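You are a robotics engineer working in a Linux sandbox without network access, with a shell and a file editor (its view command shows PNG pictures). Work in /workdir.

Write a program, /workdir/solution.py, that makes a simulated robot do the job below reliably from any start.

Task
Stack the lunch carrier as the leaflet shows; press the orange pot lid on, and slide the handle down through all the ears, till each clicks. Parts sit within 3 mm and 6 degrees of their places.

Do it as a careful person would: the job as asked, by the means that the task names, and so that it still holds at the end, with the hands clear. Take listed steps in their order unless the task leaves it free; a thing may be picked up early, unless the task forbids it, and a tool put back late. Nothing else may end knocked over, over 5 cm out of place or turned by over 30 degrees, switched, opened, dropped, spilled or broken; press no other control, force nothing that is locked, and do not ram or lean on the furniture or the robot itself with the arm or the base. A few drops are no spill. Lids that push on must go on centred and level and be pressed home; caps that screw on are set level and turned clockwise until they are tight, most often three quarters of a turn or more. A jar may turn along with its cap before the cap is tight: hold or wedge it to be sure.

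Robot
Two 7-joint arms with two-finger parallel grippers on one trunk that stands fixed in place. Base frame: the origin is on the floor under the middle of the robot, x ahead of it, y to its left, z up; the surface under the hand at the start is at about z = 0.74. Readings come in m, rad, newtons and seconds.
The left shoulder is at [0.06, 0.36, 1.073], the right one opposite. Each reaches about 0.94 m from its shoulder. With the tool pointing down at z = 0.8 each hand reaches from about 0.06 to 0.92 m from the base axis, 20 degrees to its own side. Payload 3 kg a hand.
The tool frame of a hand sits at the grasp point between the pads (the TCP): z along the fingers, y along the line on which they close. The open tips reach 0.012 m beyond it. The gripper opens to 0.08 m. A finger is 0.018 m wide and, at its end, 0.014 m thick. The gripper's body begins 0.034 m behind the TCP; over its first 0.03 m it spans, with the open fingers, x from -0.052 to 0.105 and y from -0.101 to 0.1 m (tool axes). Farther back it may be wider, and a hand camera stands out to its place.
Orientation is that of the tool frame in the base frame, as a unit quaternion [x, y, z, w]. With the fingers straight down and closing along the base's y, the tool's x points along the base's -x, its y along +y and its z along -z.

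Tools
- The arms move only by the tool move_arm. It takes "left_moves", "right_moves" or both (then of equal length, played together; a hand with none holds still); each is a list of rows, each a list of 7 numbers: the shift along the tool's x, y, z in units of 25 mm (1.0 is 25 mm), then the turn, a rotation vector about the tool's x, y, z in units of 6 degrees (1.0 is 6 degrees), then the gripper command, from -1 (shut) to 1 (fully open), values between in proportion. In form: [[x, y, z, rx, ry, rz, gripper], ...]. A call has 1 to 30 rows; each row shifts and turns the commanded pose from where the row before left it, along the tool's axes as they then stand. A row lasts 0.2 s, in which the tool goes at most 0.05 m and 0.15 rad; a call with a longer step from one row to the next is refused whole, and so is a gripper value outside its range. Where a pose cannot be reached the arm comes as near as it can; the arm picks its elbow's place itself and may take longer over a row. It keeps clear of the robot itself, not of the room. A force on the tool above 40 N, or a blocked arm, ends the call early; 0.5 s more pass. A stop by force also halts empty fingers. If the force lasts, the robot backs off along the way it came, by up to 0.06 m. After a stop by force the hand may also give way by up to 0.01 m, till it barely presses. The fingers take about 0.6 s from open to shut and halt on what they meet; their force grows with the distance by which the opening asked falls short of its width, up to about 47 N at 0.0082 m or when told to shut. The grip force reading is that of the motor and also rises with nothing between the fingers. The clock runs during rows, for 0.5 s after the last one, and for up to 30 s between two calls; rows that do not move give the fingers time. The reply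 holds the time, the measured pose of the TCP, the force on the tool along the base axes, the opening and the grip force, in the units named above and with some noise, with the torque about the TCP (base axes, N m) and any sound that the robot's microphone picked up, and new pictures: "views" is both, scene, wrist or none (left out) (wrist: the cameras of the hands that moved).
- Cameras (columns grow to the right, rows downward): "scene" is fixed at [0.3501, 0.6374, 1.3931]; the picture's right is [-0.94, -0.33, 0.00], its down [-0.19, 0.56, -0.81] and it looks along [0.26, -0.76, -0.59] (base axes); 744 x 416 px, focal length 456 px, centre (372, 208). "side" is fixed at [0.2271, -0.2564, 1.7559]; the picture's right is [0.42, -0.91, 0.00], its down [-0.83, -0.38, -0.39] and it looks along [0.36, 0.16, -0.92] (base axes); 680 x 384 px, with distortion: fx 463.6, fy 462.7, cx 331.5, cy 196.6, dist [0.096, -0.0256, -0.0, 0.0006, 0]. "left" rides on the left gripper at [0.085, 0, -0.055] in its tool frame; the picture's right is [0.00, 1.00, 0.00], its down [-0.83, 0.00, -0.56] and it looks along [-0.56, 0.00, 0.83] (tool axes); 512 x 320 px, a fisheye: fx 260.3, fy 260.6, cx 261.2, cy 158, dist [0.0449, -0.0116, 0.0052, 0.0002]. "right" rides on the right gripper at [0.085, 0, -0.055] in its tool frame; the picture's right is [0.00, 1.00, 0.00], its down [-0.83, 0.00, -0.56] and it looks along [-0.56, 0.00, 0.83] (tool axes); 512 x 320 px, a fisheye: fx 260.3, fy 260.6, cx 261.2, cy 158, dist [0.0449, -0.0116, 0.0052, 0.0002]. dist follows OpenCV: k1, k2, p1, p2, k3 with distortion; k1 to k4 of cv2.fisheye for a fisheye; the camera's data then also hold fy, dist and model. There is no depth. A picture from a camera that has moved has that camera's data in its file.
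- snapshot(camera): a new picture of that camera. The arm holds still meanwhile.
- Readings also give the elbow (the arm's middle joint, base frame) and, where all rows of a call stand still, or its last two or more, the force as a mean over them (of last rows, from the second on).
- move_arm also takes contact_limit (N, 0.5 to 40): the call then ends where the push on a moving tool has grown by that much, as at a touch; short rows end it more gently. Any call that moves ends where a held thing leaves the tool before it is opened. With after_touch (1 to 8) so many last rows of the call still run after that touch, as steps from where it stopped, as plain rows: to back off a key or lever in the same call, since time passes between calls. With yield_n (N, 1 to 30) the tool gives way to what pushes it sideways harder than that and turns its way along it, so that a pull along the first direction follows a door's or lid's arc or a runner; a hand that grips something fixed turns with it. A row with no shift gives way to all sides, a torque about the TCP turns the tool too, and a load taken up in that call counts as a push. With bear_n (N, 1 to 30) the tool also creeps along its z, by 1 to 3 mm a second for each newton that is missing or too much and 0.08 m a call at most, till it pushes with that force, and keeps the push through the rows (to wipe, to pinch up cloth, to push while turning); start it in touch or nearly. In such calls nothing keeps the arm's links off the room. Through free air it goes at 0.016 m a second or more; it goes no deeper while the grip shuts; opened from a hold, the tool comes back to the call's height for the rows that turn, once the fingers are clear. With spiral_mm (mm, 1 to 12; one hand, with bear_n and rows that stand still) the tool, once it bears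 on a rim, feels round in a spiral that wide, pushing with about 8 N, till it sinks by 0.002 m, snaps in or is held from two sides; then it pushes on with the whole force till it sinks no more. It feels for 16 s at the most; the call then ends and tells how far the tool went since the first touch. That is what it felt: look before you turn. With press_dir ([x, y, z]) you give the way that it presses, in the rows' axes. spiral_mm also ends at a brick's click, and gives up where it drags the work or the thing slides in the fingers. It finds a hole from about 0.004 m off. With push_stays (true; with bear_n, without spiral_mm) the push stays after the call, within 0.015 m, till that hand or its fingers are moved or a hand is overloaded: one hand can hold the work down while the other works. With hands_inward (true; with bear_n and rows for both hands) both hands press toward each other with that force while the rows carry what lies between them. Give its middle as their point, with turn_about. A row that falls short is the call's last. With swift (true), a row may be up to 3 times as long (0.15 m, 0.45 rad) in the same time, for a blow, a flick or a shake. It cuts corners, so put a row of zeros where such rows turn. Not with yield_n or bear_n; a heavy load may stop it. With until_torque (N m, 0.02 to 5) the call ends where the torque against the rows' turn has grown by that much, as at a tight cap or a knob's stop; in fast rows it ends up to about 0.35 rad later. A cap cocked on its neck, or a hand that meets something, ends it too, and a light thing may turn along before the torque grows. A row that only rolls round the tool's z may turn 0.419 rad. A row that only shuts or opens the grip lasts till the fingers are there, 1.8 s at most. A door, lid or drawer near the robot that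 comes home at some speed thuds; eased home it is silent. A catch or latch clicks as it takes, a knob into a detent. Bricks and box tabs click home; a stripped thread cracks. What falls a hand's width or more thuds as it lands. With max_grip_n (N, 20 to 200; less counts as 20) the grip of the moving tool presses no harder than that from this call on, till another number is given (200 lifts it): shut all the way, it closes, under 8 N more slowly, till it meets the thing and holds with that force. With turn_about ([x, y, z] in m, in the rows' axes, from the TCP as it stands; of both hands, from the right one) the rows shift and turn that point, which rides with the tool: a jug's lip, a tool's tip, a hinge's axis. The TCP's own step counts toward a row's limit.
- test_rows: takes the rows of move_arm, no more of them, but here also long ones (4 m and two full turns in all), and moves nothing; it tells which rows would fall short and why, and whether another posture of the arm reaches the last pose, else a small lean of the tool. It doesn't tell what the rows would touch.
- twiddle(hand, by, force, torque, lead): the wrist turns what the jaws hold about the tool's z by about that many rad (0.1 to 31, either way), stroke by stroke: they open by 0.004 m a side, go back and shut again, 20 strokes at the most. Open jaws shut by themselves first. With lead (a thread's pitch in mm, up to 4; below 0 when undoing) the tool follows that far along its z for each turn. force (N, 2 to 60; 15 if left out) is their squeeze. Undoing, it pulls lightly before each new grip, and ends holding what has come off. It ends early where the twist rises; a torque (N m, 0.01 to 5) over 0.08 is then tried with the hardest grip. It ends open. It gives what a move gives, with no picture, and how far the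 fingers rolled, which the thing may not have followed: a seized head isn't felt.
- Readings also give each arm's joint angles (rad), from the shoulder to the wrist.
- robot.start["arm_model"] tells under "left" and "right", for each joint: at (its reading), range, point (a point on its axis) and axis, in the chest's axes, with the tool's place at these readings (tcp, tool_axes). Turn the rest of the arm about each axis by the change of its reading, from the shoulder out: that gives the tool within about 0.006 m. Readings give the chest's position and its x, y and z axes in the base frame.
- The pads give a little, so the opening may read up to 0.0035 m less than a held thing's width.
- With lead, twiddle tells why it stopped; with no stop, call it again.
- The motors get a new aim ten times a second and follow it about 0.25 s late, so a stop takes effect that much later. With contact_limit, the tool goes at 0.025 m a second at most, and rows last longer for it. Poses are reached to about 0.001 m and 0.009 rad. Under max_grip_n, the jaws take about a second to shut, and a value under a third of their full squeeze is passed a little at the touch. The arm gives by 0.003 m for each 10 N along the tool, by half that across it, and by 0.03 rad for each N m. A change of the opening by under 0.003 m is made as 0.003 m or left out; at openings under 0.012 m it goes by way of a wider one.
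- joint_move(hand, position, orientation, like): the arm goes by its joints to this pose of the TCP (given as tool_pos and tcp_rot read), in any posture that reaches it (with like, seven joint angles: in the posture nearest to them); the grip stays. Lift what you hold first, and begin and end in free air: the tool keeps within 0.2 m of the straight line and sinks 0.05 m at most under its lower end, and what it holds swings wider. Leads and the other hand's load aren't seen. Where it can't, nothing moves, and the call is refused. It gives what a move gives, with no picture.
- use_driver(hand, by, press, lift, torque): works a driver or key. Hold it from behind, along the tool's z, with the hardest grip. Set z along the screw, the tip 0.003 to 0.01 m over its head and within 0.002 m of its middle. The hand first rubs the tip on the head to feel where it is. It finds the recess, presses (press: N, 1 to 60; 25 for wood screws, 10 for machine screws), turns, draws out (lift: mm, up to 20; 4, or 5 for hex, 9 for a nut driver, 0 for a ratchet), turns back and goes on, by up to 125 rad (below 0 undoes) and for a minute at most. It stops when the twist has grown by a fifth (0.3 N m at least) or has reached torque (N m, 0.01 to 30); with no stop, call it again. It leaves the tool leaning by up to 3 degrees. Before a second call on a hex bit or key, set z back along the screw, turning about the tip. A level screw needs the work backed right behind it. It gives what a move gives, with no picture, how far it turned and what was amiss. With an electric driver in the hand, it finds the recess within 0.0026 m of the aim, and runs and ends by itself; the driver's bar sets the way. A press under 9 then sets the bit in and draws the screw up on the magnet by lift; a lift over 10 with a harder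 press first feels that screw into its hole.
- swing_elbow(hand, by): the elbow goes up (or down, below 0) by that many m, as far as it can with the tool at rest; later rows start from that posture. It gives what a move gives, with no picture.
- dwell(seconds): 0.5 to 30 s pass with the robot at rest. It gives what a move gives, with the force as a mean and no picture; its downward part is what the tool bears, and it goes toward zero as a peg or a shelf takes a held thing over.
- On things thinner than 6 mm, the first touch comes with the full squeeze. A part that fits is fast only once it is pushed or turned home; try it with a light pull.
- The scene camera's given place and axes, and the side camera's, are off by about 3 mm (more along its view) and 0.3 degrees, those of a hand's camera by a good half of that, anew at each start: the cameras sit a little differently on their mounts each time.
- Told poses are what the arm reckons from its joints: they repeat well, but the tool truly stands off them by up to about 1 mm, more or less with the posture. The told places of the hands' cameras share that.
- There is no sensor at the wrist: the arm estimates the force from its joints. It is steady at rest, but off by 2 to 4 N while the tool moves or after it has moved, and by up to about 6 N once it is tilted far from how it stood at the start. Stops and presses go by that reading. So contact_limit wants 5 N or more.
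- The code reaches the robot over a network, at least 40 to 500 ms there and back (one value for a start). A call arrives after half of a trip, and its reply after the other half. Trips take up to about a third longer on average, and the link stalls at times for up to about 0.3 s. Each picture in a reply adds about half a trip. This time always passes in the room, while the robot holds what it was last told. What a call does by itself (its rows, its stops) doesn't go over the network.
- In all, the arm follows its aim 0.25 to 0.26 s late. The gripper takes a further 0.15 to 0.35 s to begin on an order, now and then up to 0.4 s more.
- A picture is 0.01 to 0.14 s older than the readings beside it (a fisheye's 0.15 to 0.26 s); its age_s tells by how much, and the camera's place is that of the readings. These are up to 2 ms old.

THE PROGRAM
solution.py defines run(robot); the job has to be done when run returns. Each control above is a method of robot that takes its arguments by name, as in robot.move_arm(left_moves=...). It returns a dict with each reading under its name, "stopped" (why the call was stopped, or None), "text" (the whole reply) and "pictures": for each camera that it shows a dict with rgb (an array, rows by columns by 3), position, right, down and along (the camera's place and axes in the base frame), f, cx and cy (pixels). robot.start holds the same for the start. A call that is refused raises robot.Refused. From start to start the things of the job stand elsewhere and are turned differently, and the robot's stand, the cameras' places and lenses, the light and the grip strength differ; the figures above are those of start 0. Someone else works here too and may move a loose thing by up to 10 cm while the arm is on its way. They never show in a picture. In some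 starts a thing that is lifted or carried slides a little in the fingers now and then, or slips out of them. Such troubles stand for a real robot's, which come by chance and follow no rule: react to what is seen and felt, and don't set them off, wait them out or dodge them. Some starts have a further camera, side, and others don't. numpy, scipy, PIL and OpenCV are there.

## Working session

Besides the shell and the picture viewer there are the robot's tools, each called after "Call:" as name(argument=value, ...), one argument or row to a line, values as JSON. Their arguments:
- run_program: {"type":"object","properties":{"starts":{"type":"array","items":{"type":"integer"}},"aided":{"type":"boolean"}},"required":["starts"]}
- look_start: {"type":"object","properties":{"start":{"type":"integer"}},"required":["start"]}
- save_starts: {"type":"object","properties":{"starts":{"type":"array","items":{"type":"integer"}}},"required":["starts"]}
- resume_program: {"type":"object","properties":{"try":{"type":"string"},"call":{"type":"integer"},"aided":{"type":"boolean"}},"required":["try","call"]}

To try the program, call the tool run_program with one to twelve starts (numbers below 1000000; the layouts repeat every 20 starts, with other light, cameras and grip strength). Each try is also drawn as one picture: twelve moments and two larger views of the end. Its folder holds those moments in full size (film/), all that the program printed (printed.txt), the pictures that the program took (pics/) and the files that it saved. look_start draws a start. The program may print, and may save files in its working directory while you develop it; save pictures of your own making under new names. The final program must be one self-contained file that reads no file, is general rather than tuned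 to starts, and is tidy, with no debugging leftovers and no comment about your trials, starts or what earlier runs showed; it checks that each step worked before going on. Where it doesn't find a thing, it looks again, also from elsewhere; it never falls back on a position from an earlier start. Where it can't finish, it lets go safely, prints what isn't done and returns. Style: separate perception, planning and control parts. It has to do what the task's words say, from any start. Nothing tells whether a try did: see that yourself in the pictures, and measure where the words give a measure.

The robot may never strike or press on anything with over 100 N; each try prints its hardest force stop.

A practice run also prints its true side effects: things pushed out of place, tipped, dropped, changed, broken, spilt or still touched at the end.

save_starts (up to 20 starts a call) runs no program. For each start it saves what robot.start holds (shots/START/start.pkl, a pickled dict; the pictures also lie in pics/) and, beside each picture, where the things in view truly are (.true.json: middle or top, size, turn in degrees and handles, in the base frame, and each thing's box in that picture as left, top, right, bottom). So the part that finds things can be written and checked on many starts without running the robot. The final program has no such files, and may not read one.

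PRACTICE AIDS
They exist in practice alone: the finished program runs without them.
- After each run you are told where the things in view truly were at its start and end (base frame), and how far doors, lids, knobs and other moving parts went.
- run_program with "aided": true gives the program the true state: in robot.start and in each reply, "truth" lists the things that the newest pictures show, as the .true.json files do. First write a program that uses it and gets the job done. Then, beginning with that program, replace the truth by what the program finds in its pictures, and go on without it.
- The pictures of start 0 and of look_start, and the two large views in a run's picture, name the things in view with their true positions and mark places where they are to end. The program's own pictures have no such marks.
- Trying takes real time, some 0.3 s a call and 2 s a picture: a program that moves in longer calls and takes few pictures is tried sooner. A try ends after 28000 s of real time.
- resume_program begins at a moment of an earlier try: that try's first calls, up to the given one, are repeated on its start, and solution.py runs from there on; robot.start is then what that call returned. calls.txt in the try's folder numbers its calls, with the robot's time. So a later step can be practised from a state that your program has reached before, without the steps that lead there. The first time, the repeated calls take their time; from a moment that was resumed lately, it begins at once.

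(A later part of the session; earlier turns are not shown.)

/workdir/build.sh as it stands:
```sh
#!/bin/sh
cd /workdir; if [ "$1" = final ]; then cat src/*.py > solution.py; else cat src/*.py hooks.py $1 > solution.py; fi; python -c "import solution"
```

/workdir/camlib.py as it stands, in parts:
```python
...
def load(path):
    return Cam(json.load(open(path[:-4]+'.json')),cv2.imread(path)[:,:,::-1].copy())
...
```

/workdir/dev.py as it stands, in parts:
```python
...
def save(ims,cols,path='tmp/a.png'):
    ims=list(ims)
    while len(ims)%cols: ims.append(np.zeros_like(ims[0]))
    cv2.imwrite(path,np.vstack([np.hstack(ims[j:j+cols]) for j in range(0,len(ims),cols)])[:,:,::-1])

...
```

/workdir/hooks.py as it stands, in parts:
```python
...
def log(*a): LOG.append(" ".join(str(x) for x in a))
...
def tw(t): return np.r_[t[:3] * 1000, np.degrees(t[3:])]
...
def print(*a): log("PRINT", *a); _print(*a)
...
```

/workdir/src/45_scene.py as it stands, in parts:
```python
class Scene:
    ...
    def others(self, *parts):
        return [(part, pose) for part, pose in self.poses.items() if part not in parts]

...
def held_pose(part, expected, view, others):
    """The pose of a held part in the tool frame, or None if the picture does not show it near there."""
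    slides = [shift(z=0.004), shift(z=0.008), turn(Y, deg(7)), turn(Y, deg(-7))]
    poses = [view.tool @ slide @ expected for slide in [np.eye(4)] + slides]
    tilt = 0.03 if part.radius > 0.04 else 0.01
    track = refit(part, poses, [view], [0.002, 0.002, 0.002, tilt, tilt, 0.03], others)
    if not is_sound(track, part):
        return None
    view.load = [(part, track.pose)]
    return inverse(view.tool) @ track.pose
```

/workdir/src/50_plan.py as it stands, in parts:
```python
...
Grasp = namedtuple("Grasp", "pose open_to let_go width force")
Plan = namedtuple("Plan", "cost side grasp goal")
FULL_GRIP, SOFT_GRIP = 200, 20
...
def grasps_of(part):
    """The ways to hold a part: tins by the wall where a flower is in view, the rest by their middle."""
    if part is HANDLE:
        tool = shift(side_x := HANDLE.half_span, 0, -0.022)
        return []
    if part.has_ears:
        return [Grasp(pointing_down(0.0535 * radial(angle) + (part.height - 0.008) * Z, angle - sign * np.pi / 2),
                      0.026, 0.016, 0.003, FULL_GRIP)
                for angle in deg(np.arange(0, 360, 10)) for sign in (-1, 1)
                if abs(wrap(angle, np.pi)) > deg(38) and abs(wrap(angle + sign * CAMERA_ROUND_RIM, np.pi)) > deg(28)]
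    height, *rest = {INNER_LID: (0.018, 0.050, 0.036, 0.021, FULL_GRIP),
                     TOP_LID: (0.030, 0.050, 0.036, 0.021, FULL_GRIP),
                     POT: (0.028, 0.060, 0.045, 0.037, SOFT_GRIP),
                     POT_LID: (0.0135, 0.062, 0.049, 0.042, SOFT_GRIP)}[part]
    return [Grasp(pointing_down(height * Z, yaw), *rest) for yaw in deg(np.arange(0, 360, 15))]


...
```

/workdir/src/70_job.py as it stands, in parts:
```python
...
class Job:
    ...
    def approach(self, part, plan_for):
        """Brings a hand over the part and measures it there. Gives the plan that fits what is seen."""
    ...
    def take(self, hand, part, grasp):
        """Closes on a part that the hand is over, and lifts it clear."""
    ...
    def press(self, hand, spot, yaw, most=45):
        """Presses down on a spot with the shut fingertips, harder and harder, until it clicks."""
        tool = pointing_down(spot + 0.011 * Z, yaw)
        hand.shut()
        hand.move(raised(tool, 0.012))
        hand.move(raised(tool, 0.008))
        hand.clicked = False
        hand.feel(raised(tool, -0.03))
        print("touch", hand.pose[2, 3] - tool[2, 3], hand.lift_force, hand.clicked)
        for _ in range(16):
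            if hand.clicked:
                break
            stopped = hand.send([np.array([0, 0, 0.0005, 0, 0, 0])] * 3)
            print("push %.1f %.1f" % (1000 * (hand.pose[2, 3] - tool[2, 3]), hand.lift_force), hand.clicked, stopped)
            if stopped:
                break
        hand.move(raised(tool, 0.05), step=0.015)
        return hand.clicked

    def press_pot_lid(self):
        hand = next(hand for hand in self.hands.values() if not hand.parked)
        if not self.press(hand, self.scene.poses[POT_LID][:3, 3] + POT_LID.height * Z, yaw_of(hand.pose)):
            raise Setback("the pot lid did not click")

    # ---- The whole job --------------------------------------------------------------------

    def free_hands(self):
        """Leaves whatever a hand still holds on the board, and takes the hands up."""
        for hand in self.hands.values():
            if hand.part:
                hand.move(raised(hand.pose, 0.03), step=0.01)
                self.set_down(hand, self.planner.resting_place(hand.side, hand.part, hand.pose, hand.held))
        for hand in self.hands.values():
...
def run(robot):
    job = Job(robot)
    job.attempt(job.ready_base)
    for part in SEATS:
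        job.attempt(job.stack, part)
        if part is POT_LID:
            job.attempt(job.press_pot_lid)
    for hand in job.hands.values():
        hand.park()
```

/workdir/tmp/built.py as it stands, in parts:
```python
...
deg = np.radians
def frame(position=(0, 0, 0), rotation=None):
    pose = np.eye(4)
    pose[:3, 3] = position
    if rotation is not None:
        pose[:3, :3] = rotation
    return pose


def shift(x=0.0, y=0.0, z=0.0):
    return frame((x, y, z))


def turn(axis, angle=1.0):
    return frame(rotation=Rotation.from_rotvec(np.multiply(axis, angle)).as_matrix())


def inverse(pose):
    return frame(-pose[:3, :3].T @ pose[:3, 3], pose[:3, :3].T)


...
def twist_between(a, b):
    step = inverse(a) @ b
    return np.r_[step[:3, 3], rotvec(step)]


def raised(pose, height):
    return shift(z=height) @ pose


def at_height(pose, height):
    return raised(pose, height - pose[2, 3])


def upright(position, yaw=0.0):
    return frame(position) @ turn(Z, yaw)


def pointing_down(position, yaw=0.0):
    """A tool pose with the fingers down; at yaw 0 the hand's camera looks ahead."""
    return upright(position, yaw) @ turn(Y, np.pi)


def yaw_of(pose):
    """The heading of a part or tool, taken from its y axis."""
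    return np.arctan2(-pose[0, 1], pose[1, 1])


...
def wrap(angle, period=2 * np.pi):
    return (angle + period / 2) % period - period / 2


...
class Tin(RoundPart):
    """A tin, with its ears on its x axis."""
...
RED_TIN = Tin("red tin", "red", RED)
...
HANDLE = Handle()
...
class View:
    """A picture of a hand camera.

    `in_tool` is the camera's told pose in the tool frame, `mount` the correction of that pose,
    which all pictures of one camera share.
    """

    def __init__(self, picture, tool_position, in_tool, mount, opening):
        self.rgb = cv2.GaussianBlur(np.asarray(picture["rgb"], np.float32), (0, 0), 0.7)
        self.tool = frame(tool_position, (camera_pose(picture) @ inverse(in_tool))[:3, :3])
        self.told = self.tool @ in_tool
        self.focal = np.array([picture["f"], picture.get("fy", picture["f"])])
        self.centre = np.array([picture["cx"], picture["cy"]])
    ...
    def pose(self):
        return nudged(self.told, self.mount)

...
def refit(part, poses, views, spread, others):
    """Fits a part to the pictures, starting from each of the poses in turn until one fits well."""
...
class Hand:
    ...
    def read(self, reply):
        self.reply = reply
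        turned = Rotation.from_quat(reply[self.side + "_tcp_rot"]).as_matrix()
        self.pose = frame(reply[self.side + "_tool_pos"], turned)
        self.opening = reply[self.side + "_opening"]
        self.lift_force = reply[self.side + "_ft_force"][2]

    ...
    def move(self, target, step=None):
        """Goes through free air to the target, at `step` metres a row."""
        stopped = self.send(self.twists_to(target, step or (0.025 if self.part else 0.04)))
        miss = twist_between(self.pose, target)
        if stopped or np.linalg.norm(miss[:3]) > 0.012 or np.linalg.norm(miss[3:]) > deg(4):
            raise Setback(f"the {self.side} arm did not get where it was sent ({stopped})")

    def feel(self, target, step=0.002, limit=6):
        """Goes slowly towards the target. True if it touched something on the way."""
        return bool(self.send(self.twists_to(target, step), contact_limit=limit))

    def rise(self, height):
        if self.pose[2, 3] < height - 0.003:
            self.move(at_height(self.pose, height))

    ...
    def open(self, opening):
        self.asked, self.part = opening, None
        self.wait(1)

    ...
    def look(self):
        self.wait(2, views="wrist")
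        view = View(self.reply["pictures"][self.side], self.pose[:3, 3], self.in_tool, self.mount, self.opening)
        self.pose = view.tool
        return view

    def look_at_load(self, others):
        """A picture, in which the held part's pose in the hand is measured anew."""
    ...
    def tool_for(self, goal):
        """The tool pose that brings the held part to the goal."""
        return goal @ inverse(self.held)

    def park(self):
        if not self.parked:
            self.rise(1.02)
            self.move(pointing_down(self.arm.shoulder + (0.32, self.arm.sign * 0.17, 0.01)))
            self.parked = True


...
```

View /workdir/tmp/a.png

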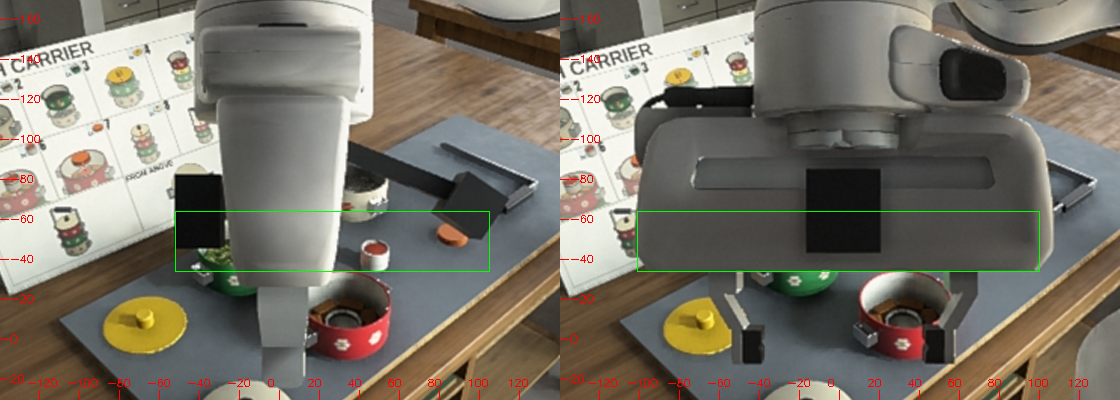

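```bash
cd /workdir
python - <<'E'
import re
p='src/50_plan.py'; s=open(p).read()
s=s.replace('''        tool = shift(side_x := HANDLE.half_span, 0, -0.022)
        return []
''','''        return [Grasp(frame((HANDLE.half_span, 0.006, -0.024), np.array([Z, -X, -Y]).T), 0.02, 0.02, 0.003, FULL_GRIP)]
''')
open(p,'w').write(s)
p='src/45_scene.py'; s=open(p).read()
s=s.replace('''    tilt = 0.03 if part.radius > 0.04 else 0.01
    track = refit(part, poses, [view], [0.002, 0.002, 0.002, tilt, tilt, 0.03], others)
''','''    tilt = 0.03 if part is HANDLE or part.radius > 0.04 else 0.01
    track = refit(part, poses, [view], [0.002, 0.002, 0.002, tilt, tilt, 0.03], others)
''')
open(p,'w').write(s)
p='src/70_job.py'; s=open(p).read()
s=s.replace('''    # ---- The whole job ---''','''    def fit_handle(self):
        grasp, level = grasps_of(HANDLE)[0], self.scene.level
        hand, plan = self.approach(HANDLE, lambda: Plan(0, "right", grasp, None))
        self.take(hand, HANDLE, grasp)
        top = self.scene.poses[RED_TIN]
        home = upright([*top[:2, 3], level + 0.21], wrap(yaw_of(top), np.pi) + np.pi)
        over = at_height(home, top[2, 3] + Tin.ear_high + HANDLE.leg_length + 0.02)
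        tool = hand.tool_for(over)
        hand.rise(level + 0.25)
        hand.move(frame([*hand.pose[:2, 3], tool[2, 3] + 0.04], tool[:3, :3]))
        hand.look_at_load(self.scene.others())
        log("held", tw(twist_between(inverse(grasp.pose), hand.held)))
        hand.move(raised(hand.tool_for(over), 0.04))
        hand.move(hand.tool_for(over))
        hand.look_at_load(self.scene.others())
        log("held", tw(twist_between(inverse(grasp.pose), hand.held)))
        hand.move(hand.tool_for(over))
        hand.look()
        left = self.hands["left"]
        eye = over[:3, 3] + (-0.12, 0.22, -0.1)
        left.move(pointing_down(eye, deg(-60)) @ turn(Y, deg(30)) @ shift(*-left.in_tool[:3, 3]))
        left.look()
        hand.feel(hand.tool_for(raised(home, 0.028)), step=0.005, limit=8)
        left.look()
        hand.open(0.03)
        left.look()
        left.park()
        hand.move(hand.pose @ shift(z=-0.07), step=0.015)
        hand.rise(level + 0.3)
        hand.move(pointing_down(home[:3, 3] + 0.08 * Z, yaw_of(home) + np.pi))
        hand.look()
        self.press(hand, home[:3, 3] + 0.035 * Z, yaw_of(hand.pose))
        hand.look()

    # ---- The whole job ---''')
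s=s.replace('''    for hand in job.hands.values():
        hand.park()
''','''    job.fit_handle()
    for hand in job.hands.values():
        hand.park()
''') if s.count("    for hand in job.hands.values():\n        hand.park()")==1 else s
s=s.replace("hand.feel(raised(tool, -0.03))","hand.feel(raised(tool, -0.05))")
open(p,'w').write(s)
E
./build.sh; tail -15 src/70_job.py
```

```text
                if not tries_left:
                    raise
                print(f"Looking again: {setback}.")


def run(robot):
    job = Job(robot)
    job.attempt(job.ready_base)
    for part in SEATS:
        job.attempt(job.stack, part)
        if part is POT_LID:
            job.attempt(job.press_pot_lid)
    job.fit_handle()
    for hand in job.hands.values():
        hand.park()
```

Call:
run_program(
  starts=[4],
  aided=true,
)

```text
start 4: the program ran to its end; ended at 586 s after 305 calls; force stops 0; side effects: sambal lid is still touched; picture: runs/014_start4/film.png
truly, at the start (base frame, m): cream rice tin middle [0.768, -0.093, 0.779], turned 93.0 degrees; green vegetable tin middle [0.737, 0.117, 0.779], turned -90.0 degrees; yellow inner lid middle [0.774, 0.288, 0.761], turned -6.0 degrees; red tempeh tin middle [0.527, 0.07, 0.779], turned -171.0 degrees; sambal pot middle [0.561, -0.08, 0.766], turned 161.0 degrees; cream top lid middle [0.563, 0.332, 0.768], turned -40.0 degrees; orange pot lid middle [0.57, -0.173, 0.757], turned 54.0 degrees; strap handle middle [0.662, -0.313, 0.76], turned -90.0 degrees; grey work board middle [0.652, -0.083, 0.746], turned -90.0 degrees; lunch carrier leaflet middle [0.981, 0.167, 0.873], turned -82.0 degrees
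truly, at the end (base frame, m): cream rice tin middle [0.767, -0.094, 0.779], turned 175.0 degrees; green vegetable tin middle [0.766, -0.096, 0.827], turned -5.0 degrees; yellow inner lid middle [0.766, -0.096, 0.836], turned -12.0 degrees; red tempeh tin middle [0.765, -0.097, 0.875], turned 175.0 degrees; sambal pot middle [0.765, -0.097, 0.868], turned 156.0 degrees; cream top lid middle [0.563, 0.332, 0.768], turned -40.0 degrees; orange pot lid middle [0.768, -0.096, 0.89], turned -17.0 degrees; strap handle middle [0.662, -0.313, 0.76], turned -90.0 degrees; grey work board middle [0.652, -0.083, 0.746], turned -90.0 degrees; lunch carrier leaflet middle [0.981, 0.167, 0.873], turned -82.0 degrees
Looking again: the sambal pot is not where it was.
Looking again: the sambal pot is not where it was.
Looking again: the sambal pot is not where it was.
Looking again: the sambal pot is not where it was.
EXC Setback('the sambal pot is not where it was') at call 305
```

```bash
cd /workdir && cat runs/014_start4/log.txt | cut -c1-170 | head -190
```

```text
#0 survey
   found level 751.3 missing []
#10 ready_base
     fit #13 cream tin sup 0.92 sh 0.95 d [-2.3  1.1  0.5  0.1 -0.1  0.4] z 751.7
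     fit #13 cream tin sup 0.92 sh 0.95 d [ 0.1  0.  -0.   0.  -0.1  0.1] z 751.7
#13 take right cream tin
     fit #15 cream tin sup 0.88 sh 0.91 d [-0.1  0.5  0.3  0.2 -0.2  1. ] z 751.8
     fit #15 cream tin sup 0.89 sh 0.91 d [ 0.1  0.1 -0.   0.  -0.1 -0. ] z 751.7
   feel #17 False [ 0.9  0.3 -0.5 -0.3 -0.   0.1] F [0.1, -0.6, -1.2]
   shut 0.0026 37.1
     fit #21 cream tin sup 0.87 sh 0.77 d [-1.2 -1.6 -0.   0.  -0.   1.1] z 775.8
#21 set_down right
     fit #25 cream tin sup 0.89 sh 0.78 d [-0.4 -0.1 -0.  -0.1  0.3  0.4] z 763.4
   #26 stopped in row 8 (right hand): the force on the tool changed by as muc
   feel #26 True [ 0.  -0.  -5.2 -0.3  0.4 -0.2] F [-0.2, 0.8, -3.5]
     fit #29 cream tin sup 0.91 sh 0.94 d [ 0.1 -0.3 -0.1  0.1 -0.   0.3] z 751.6
     fit #29 cream tin sup 0.92 sh 0.94 d [ 0.  0. -0.  0. -0. -0.] z 751.6
#29 stack green tin
     fit #31 green tin sup 0.80 sh 0.92 d [-1.5  1.1 -0.1  0.2 -0.  -0.4] z 751.6
     fit #31 green tin sup 0.80 sh 0.92 d [ 0.   0.1 -0.1  0.1  0.  -0. ] z 751.5
#31 take right green tin
     fit #33 green tin sup 0.78 sh 0.87 d [-0.   0.1 -0.3  0.3 -0.1  0.3] z 751.3
     fit #33 green tin sup 0.79 sh 0.87 d [ 0.1  0.1 -0.1  0.1 -0.1 -0. ] z 751.2
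   feel #35 False [-0.3 -0.6  0.1  0.2 -0.2  0. ] F [0.2, 1.6, -0.9]
   shut 0.0026 37.0
     fit #39 green tin sup 0.71 sh 0.74 d [ 0.6 -0.9 -1.  -0.9  0.1 -0.3] z 774.2
#39 put_in_stack right
     fit #42 green tin sup 0.74 sh 0.75 d [-0.1 -0.1 -0.  -0.  -0.   0.1] z 826.9
     fit #42 cream tin sup 0.82 sh 0.69 d [ 0.1 -0.4  0.  -0.  -0.  -0.7] z 751.6
   miss [ 0.   0.7 16.3  0.1 -0.2  0.7]
     fit #44 green tin sup 0.75 sh 0.75 d [ 0.  -0.1  0.  -0.   0.  -0.1] z 810.7
     fit #44 cream tin sup 0.80 sh 0.69 d [ 0.2  0.1  0.   0.  -0.  -0. ] z 751.6
   miss [-0.1 -0.2  0.   0.2  0.1  0.1]
   feel #45 False [-0.2 -0.6 -2.9  0.1  0.  -0.1] F [-1.6, 0.3, 3.0]
     fit #46 green tin sup 0.75 sh 0.75 d [ 0.   0.2  0.   0.  -0.   0.1] z 798.4
   seated? True [ 0.5 -0.2 -1.3 -0.  -0.   0.2]
     fit #49 green tin sup 0.83 sh 0.90 d [ 0.1 -0.3  0.5  0.6 -0.1 -0.1] z 798.8
   seated? True [ 0.6 -0.5 -0.8  0.6 -0.1  0.1]
#49 stack yellow inner lid
     fit #53 yellow inner lid sup 0.99 sh 1.00 d [-0.4  0.4  0.4  0.   0.  -0. ] z 751.9
#53 take left yellow inner lid
     fit #55 yellow inner lid sup 0.99 sh 0.88 d [ 0.1  0.2  0.5 -0.   0.1  0. ] z 752.1
   feel #57 False [ 0.2  0.1  0.3 -0.2  0.1  0.2] F [-1.0, 0.2, 0.9]
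   shut 0.0208 37.3
     fit #61 yellow inner lid sup 0.98 sh 0.74 d [ 0.1 -0.2  0.1  0.1  0.5 -0. ] z 776.1
#61 set_down left
     fit #65 yellow inner lid sup 0.98 sh 0.74 d [ 0.   0.  -0.1 -0.  -0.1 -0. ] z 764.2
   #66 stopped in row 9 (left hand): the force on the tool changed by as much
   feel #66 True [-0.5 -0.3 -5.7  0.  -0.1  0. ] F [-0.5, -0.2, 0.7]
     fit #69 yellow inner lid sup 0.98 sh 1.00 d [-0.2 -0.1  0.6  0.   0.1 -0. ] z 752.1
     fit #74 yellow inner lid sup 0.98 sh 1.00 d [ 0.5 -1.2  0.   0.   0.1 -0. ] z 751.6
#74 take right yellow inner lid
     fit #76 yellow inner lid sup 0.98 sh 0.87 d [ 0.1  0.4  0.1 -0.   0.1  0. ] z 751.7
   feel #78 False [ 0.2 -0.1 -0.2  0.4  0.  -0.1] F [0.3, 1.2, 0.4]
   shut 0.0208 36.7
     fit #82 yellow inner lid sup 0.98 sh 0.73 d [ 0.3 -0.5  0.2 -0.2  0.1  0. ] z 776.6
#82 put_in_stack right
     fit #85 yellow inner lid sup 0.98 sh 0.73 d [-0.  -0.1  0.   0.1 -0.   0. ] z 875.3
     fit #85 green tin sup 0.62 sh 0.48 d [-0.5  0.1  0.  -0.  -0.   0.1] z 799.6
   miss [-0.2  0.2 16.7  0.3  0.1  0.1]
     fit #87 yellow inner lid sup 0.98 sh 0.73 d [-0. -0. -0. -0. -0.  0.] z 858.3
     fit #87 green tin sup 0.63 sh 0.49 d [ 0.1 -0.  -0.  -0.  -0.   0.1] z 799.6
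   miss [ 0.6 -0.  -0.4  0.  -0.4  0.1]
     fit #89 yellow inner lid sup 0.98 sh 0.73 d [ 0.  0. -0. -0. -0. -0.] z 858.4
     fit #89 green tin sup 0.63 sh 0.48 d [ 0.   0.1  0.  -0.  -0.   0.1] z 799.6
   miss [ 0.1  0.  -0.2 -0.1  0.3  0.1]
   feel #90 False [ 0.  -0.9 -3.1  0.1 -0.3  0.4] F [0.0, -0.2, 2.7]
     fit #91 yellow inner lid sup 0.61 sh 0.41 d [ 0.2  0.2 -0.5 -0.   0.  -0. ] z 826.2
   seated? True [ 0.5 -0.6 -1.4 -0.  -0.3  0. ]
     fit #94 yellow inner lid sup 0.69 sh 0.74 d [-0.4 -0.   0.  -0.   0.3  0. ] z 826.3
   seated? True [ 0.1 -0.6 -1.4 -0.   0.  -0. ]
#94 stack red tin
     fit #97 red tin sup 0.78 sh 0.91 d [ 0.7  0.2 -0.2  0.1 -0.1 -1. ] z 751.4
     fit #97 red tin sup 0.80 sh 0.91 d [ 0.1  0.1 -0.   0.1 -0.1 -0. ] z 751.3
#97 take right red tin
     fit #99 red tin sup 0.71 sh 0.86 d [-0.2  0.2 -0.   0.3 -0.1 -0.2] z 751.5
     fit #99 red tin sup 0.71 sh 0.86 d [ 0.   0.1 -0.1  0.1 -0.   0. ] z 751.4
   feel #101 False [-0.7  0.6 -0.1  0.1  0.   0.1] F [-0.7, 0.3, 1.0]
   shut 0.0026 36.8
     fit #105 red tin sup 0.67 sh 0.72 d [-0.2 -0.5 -0.  -0.2 -0.1  0.3] z 776.0
#105 put_in_stack right
     fit #108 red tin sup 0.65 sh 0.73 d [ 0.1  0.1 -1.4 -0.6  0.4  0.4] z 873.0
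     fit #108 green tin sup 0.63 sh 0.48 d [-0.2 -0.3  0.   0.  -0.  -0.2] z 799.6
   miss [-0.2  0.6 14.4 -0.5  0.2  1. ]
     fit #110 red tin sup 0.65 sh 0.73 d [ 0.  -0.  -0.   0.  -0.1 -0.1] z 858.8
     fit #110 green tin sup 0.60 sh 0.48 d [ 0.1  0.1  0.   0.  -0.  -0.1] z 799.6
   miss [ 0.5  0.3  0.2  0.2 -0.  -0.5]
     fit #112 red tin sup 0.63 sh 0.73 d [-0.1  0.  -0.   0.1  0.1  0. ] z 858.8
     fit #112 green tin sup 0.59 sh 0.48 d [-0.  0.  0.  0. -0.  0.] z 799.6
   miss [-0.   0.1  0.2  0.1  0.  -0. ]
   feel #113 False [-0.4 -0.3 -2.4  0.1  0.2 -0.5] F [-1.2, 0.6, 2.0]
     fit #114 red tin sup 0.66 sh 0.72 d [-0.1 -0.1  1.4  0.6 -0.4 -0.2] z 847.3
   seated? True [-0.2 -0.4 -0.3  0.4 -0.3  0.4]
     fit #117 red tin sup 0.73 sh 0.89 d [ 0.  -0.1  0.1 -0.   0.1 -0.1] z 847.4
   seated? True [-0.2 -0.5 -0.2  0.4 -0.2  0.3]
#117 stack sambal pot
     fit #120 sambal pot sup 0.98 sh 1.00 d [ 1.5  0.8 -0.  -0.  -0.1 -0. ] z 751.4
#120 take right sambal pot
     fit #122 sambal pot sup 0.97 sh 1.00 d [ 0.2  0.2  0.1 -0.  -0.1 -0. ] z 751.5
   feel #124 False [-0.2 -0.1  0.2  0.  -0.6  0.1] F [-0.2, 0.9, -0.2]
   shut 0.0358 17.6
     fit #128 sambal pot sup 0.97 sh 0.68 d [ 1.4  0.3 -0.3  0.  -0.4  0. ] z 775.7
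#128 put_in_stack right
     fit #131 sambal pot sup 0.84 sh 0.68 d [-0.1  0.   0.1  0.  -0.2  0. ] z 921.8
     fit #131 red tin sup 0.84 sh 0.72 d [ 0.1 -0.4 -0.1 -0.  -0.   0.5] z 847.5
   miss [ 0.3  0.5 53.2 -0.1 -0.3  0. ]
     fit #133 sambal pot sup 0.86 sh 0.67 d [ 0.2 -0.  -0.1 -0.1 -0.2  0. ] z 868.3
     fit #133 red tin sup 0.82 sh 0.72 d [-0.   0.1 -0.3  0.  -0.  -0.3] z 847.3
   miss [-0.  -0.4 -0.4  0.1  0.   0.1]
   #134 stopped in row 11 (right hand): the force on the tool changed by as mu
   feel #134 True [-0.4  0.  -6.9 -0.  -0.1  0. ] F [0.3, -0.2, -0.2]
     fit #135 sambal pot sup 0.91 sh 0.41 d [-0.   0.   0.   0.1 -0.2  0. ] z 853.6
   seated? True [ 0.5  0.3  3.   0.2 -0.2 -0. ]
     fit #138 sambal pot sup 0.76 sh 1.00 d [-1.9 -0.7  1.  -0.3 -0.2 -0. ] z 854.6
   seated? True [-1.4 -0.4  3.9 -0.1 -0.4  0. ]
#138 stack orange pot lid
     fit #141 orange pot lid sup 0.99 sh 1.00 d [ 0.5 -0.8  1.  -0.   0.   0. ] z 752.5
#141 take right orange pot lid
     fit #143 orange pot lid sup 0.95 sh 1.00 d [ 0.   0.5 -0.1 -0.1  0.   0. ] z 751.4
   feel #145 False [-0.2  0.2 -0.1 -0.1  0.   0.3] F [0.2, 1.0, -0.6]
   shut 0.0432 18.0
     fit #149 orange pot lid sup 0.99 sh 0.68 d [ 0.5  1.2  0.  -0.2  0.1 -0. ] z 775.9
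#149 put_in_stack right
     fit #152 orange pot lid sup 0.97 sh 0.68 d [-0.  -0.3  0.2 -0.1  0.   0. ] z 922.0
     fit #152 sambal pot sup 0.69 sh 0.63 d [ 2.3  0.9  0.   0.   0.  -0. ] z 850.7
   miss [-0.8 -2.4 38.9 -0.1 -0.4 -0.1]
     fit #154 orange pot lid sup 0.92 sh 0.68 d [ 0.   0.3 -0.  -0.   0.   0. ] z 882.7
     fit #154 sambal pot sup 0.53 sh 0.63 d [-0.  -0.3  0.   0.   0.  -0. ] z 850.6
PRINT Looking again: the sambal pot is not where it was.
#155 set_down right
     fit #159 orange pot lid sup 0.99 sh 0.68 d [-0.1 -0.2  0.  -0.1  0.   0. ] z 763.4
   #160 stopped in row 9 (right hand): the force on the tool changed by as muc
   feel #160 True [ 0.1 -0.2 -4.7  0.   0.2  0.1] F [0.4, 0.3, 0.2]
     fit #163 orange pot lid sup 0.96 sh 1.00 d [-0.  -0.7  0.4 -0.   0.  -0. ] z 751.9
#165 survey
     fit #175 red tin sup 0.84 sh 1.00 d [-3.9 -1.4 -1.2  0.   0.  -0.2] z 846.4
   found level 751.5 missing []
#175 stack orange pot lid
     fit #179 orange pot lid sup 0.99 sh 1.00 d [-0.1  0.1  0.7 -0.   0.  -0. ] z 752.2
#179 take right orange pot lid
     fit #181 orange pot lid sup 0.97 sh 1.00 d [ 0.4  0.3  0.2 -0.   0.  -0. ] z 751.7
   feel #183 False [-0.2  0.8 -0.  -0.1  0.1 -0.3] F [-0.2, 0.3, -0.4]
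   shut 0.0429 18.7
     fit #187 orange pot lid sup 0.99 sh 0.68 d [ 0.2  0.9 -0.   0.   0.2  0. ] z 776.2
#187 put_in_stack right
     fit #190 orange pot lid sup 0.98 sh 0.68 d [-0.1 -0.1  0.  -0.   0.1 -0. ] z 922.2
     fit #190 sambal pot sup 0.57 sh 0.70 d [-0.4 -0.1  0.   0.  -0.  -0. ] z 850.6
   miss [ 0.1  0.3 39.1  0.2 -0.   0.2]
     fit #192 orange pot lid sup 0.91 sh 0.68 d [ 0.1  0.1  0.   0.1  0.  -0. ] z 883.3
     fit #192 sambal pot sup 0.60 sh 0.68 d [ 0.2  0.5  0.   0.  -0.  -0. ] z 850.6
   miss [-0.2 -0.5  0.2 -0.1  0.3  0.2]
     fit #194 orange pot lid sup 0.93 sh 0.68 d [ 0.  0. -0.  0.  0.  0.] z 882.7
     fit #194 sambal pot sup 0.43 sh 0.70 d [-0.2 -0.6  0.   0.   0.  -0. ] z 850.6
PRINT Looking again: the sambal pot is not where it was.
#195 set_down right
     fit #199 orange pot lid sup 0.99 sh 0.68 d [-0.2 -0.1  0.  -0.   0.1  0. ] z 763.4
   #200 stopped in row 8 (right hand): the force on the tool changed by as muc
   feel #200 True [ 0.2  0.6 -4.7 -0.   0.2 -0.1] F [0.2, 0.4, -0.9]
     fit #203 orange pot lid sup 0.99 sh 1.00 d [-0.5 -0.3  0.4 -0.   0.  -0. ] z 751.8
#205 survey
     fit #215 red tin sup 0.81 sh 1.00 d [-3.9 -1.9 -1.1  0.   0.  -0.3] z 846.6
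   found level 751.5 missing []
#215 stack orange pot lid
     fit #219 orange pot lid sup 0.99 sh 1.00 d [ 0.2  0.1  0.7 -0.   0.  -0. ] z 752.1
#219 take right orange pot lid
     fit #221 orange pot lid sup 0.98 sh 1.00 d [ 0.2  0.5 -0.1 -0.   0.  -0. ] z 751.3
   feel #223 False [-0.1  0.9 -1.2  0.3 -0.2  0.4] F [0.3, 1.7, 0.9]
   shut 0.0432 17.2
     fit #227 orange pot lid sup 0.99 sh 0.68 d [ 0.3  0.6  0.1  0.1  0.2 -0. ] z 776.6
#227 put_in_stack right
     fit #230 orange pot lid sup 0.97 sh 0.68 d [-0.2 -0.1  0.1 -0.   0.1 -0. ] z 921.3
     fit #230 sambal pot sup 0.54 sh 0.68 d [-0.1 -0.6  0.   0.  -0.  -0. ] z 850.6
PRINT Looking again: the sambal pot is not where it was.
#231 set_down right
     fit #234 orange pot lid sup 0.99 sh 0.68 d [0.  0.1 0.  0.  0.1 0. ] z 763.9
   #235 stopped in row 9 (right hand): the force on the tool changed by as muc
   feel #235 True [-1.  -0.5 -4.9  0.1 -0.  -0. ] F [-1.2, 0.7, -0.7]
     fit #238 orange pot lid sup 0.99 sh 1.00 d [-0.5  0.1  0.2 -0.   0.   0. ] z 751.7
#240 survey
     fit #250 red tin sup 0.86 sh 1.00 d [-3.6 -1.6 -1.3  0.   0.  -0.1] z 846.3
   found level 751.5 missing []
#250 stack orange pot lid
     fit #254 orange pot lid sup 0.99 sh 1.00 d [ 0.3  0.2  0.7 -0.   0.  -0. ] z 752.2
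#254 take right orange pot lid
     fit #256 orange pot lid sup 0.96 sh 1.00 d [ 0.4  0.2 -0.  -0.   0.  -0. ] z 751.4
   feel #258 False [-0.  -0.1 -0.3  0.4 -0.1  0.1] F [0.1, 0.4, 0.2]
   shut 0.0435 17.8
     fit #262 orange pot lid sup 0.99 sh 0.68 d [ 0.2  0.2 -0.1 -0.   0.1 -0. ] z 776.3
#262 put_in_stack right
     fit #265 orange pot lid sup 0.97 sh 0.67 d [-0.2 -0.2  0.1 -0.1  0.1 -0. ] z 922.4
```

View /workdir/runs/014_start4/film.png

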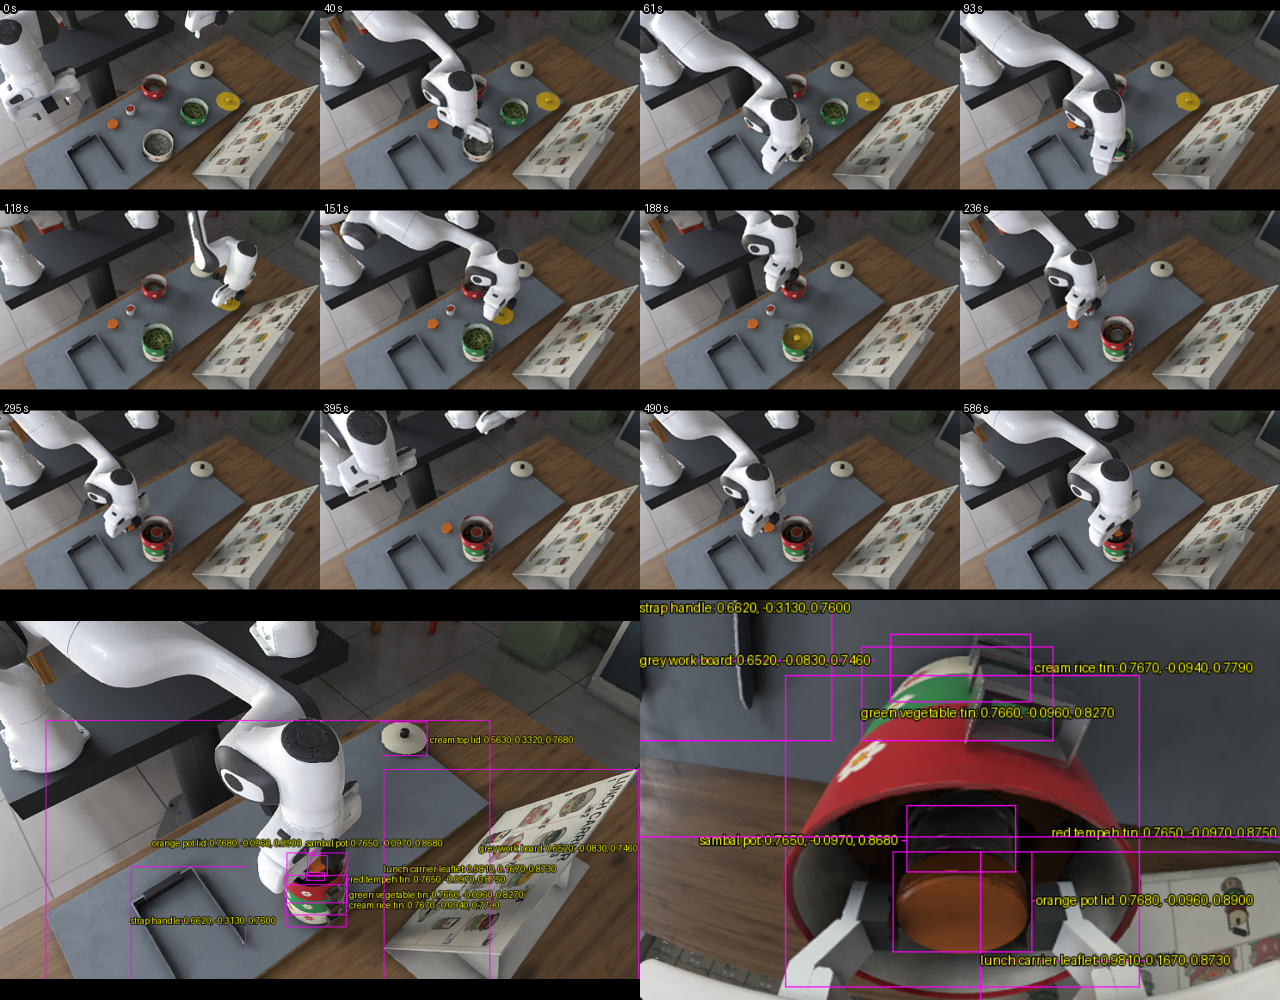

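```bash
cd /workdir
python - <<'E'
from dev import *
st,calls=pickle.load(open('runs/014_start4/rec.pkl','rb'))
for k in (13,29,42,44,46,49,94,110,114,117,135,138,154):
    r=calls[k-1][2]
    print(k,[(t['name'][:6],t['centre'],t.get('yaw'),t.get('tilt')) for t in r.get('truth',[]) if t['name'][:5] in('cream','green','red t','samba','orang') and abs(t['centre'][0]-0.767)<0.02 and abs(t['centre'][1]+0.095)<0.02])
print(calls[137][2]['truth'][0])
E
ls runs/014_start4/pics | head -50 | tr '\n' ' '; head -20 runs/014_start4/calls.txt | cut -c1-200
```

```text
13 [('cream ', [0.768, -0.093, 0.779], 93.0, 0)]
29 [('cream ', [0.767, -0.095, 0.779], 175.0, 0)]
42 [('cream ', [0.767, -0.095, 0.779], 175.0, 0), ('green ', [0.767, -0.094, 0.856], -5.0, 1)]
44 [('cream ', [0.767, -0.095, 0.779], 175.0, 0), ('green ', [0.766, -0.095, 0.839], -5.0, 1)]
46 [('cream ', [0.767, -0.095, 0.779], 175.0, 0), ('green ', [0.767, -0.096, 0.827], -5.0, 0)]
49 [('cream ', [0.767, -0.095, 0.779], 175.0, 0), ('green ', [0.767, -0.096, 0.827], -5.0, 0)]
94 [('cream ', [0.767, -0.094, 0.779], 175.0, 0), ('green ', [0.767, -0.096, 0.827], -5.0, 0)]
110 [('cream ', [0.767, -0.094, 0.779], 175.0, 0), ('green ', [0.767, -0.096, 0.827], -5.0, 0), ('red te', [0.767, -0.096, 0.888], 174.0, 0)]
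114 [('cream ', [0.767, -0.094, 0.779], 175.0, 0), ('green ', [0.767, -0.096, 0.827], -5.0, 0), ('red te', [0.767, -0.096, 0.875], 175.0, 0)]
117 [('cream ', [0.767, -0.094, 0.779], 175.0, 0), ('green ', [0.767, -0.096, 0.827], -5.0, 0), ('red te', [0.767, -0.096, 0.875], 175.0, 0)]
135 [('cream ', [0.767, -0.094, 0.779], 175.0, 0), ('green ', [0.766, -0.096, 0.827], -5.0, 0), ('red te', [0.765, -0.097, 0.875], 175.0, 0), ('sambal', [0.765, -0.097, 0.869], 156.0, 1)]
138 [('cream ', [0.767, -0.094, 0.779], 175.0, 0), ('green ', [0.766, -0.096, 0.827], -5.0, 0), ('red te', [0.765, -0.097, 0.875], 175.0, 0), ('sambal', [0.765, -0.097, 0.868], 156.0, 0)]
154 [('cream ', [0.767, -0.094, 0.779], 175.0, 0), ('green ', [0.766, -0.096, 0.827], -5.0, 0), ('red te', [0.765, -0.097, 0.875], 175.0, 0), ('sambal', [0.765, -0.097, 0.868], 156.0, 0), ('orange', [0.767, -0.097, 0.889], 4.0, 0)]
{'name': 'cream rice tin', 'centre': [0.767, -0.094, 0.779], 'size': [0.141, 0.11, 0.054], 'yaw': 175.0, 'tilt': 0, 'foot_top_z': [0.752, 0.806]}
000_left.json 000_left.png 000_right.json 000_right.png 000_scene.json 000_scene.png 000_side.json 000_side.png 004_left.json 004_left.png 007_right.json 007_right.png 009_left.json 009_left.png 012_right.json 012_right.png 016_right.json 016_right.png 019_right.json 019_right.png 026_right.json 026_right.png 032_right.json 032_right.png 037_right.json 037_right.png 040_right.json 040_right.png 042_right.json 042_right.png 050_right.json 050_right.png 054_right.json 054_right.png 056_right.json 056_right.png 059_right.json 059_right.png 063_right.json 063_right.png 068_left.json 068_left.png 071_left.json 071_left.png 078_left.json 078_left.png 083_left.json 083_left.png 088_left.json 088_left.png 1 1.4 s move_arm
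2 2.5 s move_arm
3 4.1 s move_arm
4 5.4 s move_arm
5 7.2 s move_arm
6 8.4 s move_arm
7 10.2 s move_arm
8 11.4 s move_arm
9 14.0 s move_arm
10 16.0 s move_arm
11 33.9 s move_arm
12 36.7 s move_arm
13 38.0 s move_arm
14 39.8 s move_arm
15 41.1 s move_arm
16 42.7 s move_arm
17 44.9 s move_arm
18 46.3 s move_arm
19 47.5 s move_arm
20 49.0 s move_arm
```

```bash
cd /workdir && cat > rp.py <<'E'
"""helpers: pictures of a recorded run"""
from dev import *
import os
def load_run(name):
    st,calls=pickle.load(open(f'/workdir/runs/{name}/rec.pkl','rb'))
    files={h:sorted(glob.glob(f'/workdir/runs/{name}/pics/*_{h}.png')) for h in('left','right','scene','side')}
    idx={h:(1 if files[h] and os.path.basename(files[h][0]).startswith('000') else 0) for h in files}
    for _,k,r in calls:
        for h,p in r.get('pictures',{}).items():
            p['file']=files[h][idx[h]]; idx[h]+=1
    return st,calls
def rgb(p): return cv2.imread(p['file'])[:,:,::-1].copy()
def pic(calls,k):
    h,p=next(iter(calls[k-1][2]['pictures'].items())); return h,dict(p,rgb=rgb(p))
def crops(name,ks,box=(156,60,366,300),scale=2,cols=4,gain=1.0,gamma=1.0):
    st,calls=load_run(name); ims=[]
    for k in ks:
        im=pic(calls,k)[1]['rgb'][box[1]:box[3],box[0]:box[2]]
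        im=np.clip(255*(im/255.)**gamma*gain,0,255).astype(np.uint8)
        im=np.ascontiguousarray(cv2.resize(im,None,fx=scale,fy=scale,interpolation=cv2.INTER_CUBIC)); cv2.putText(im,str(k),(4,16),0,0.5,(255,255,0)); ims.append(im)
    save(ims,cols)
E
python - <<'E'
from rp import *
st,calls=load_run('014_start4')
print([(t['name'][:6],t['foot_top_z']) for t in calls[153][2]['truth']],[(t['name'][:6],t['foot_top_z']) for t in calls[93][2]['truth']])
crops('014_start4',[133,135,138,152,154,194],box=(150,20,370,280),scale=2,cols=3,gamma=0.6)
E
```

```text
[('cream ', [0.752, 0.806]), ('green ', [0.8, 0.854]), ('yellow', [0.827, 0.846]), ('red te', [0.848, 0.902]), ('sambal', [0.854, 0.882]), ('cream ', [0.752, 0.785]), ('orange', [0.883, 0.895]), ('strap ', [0.752, 0.767]), ('grey w', [0.74, 0.752]), ('lunch ', [0.74, 1.005])] [('cream ', [0.752, 0.806]), ('green ', [0.8, 0.854]), ('yellow', [0.827, 0.846]), ('red te', [0.752, 0.806]), ('sambal', [0.752, 0.78]), ('cream ', [0.752, 0.785]), ('orange', [0.752, 0.763]), ('strap ', [0.752, 0.767]), ('grey w', [0.74, 0.752]), ('lunch ', [0.74, 1.005])]
```

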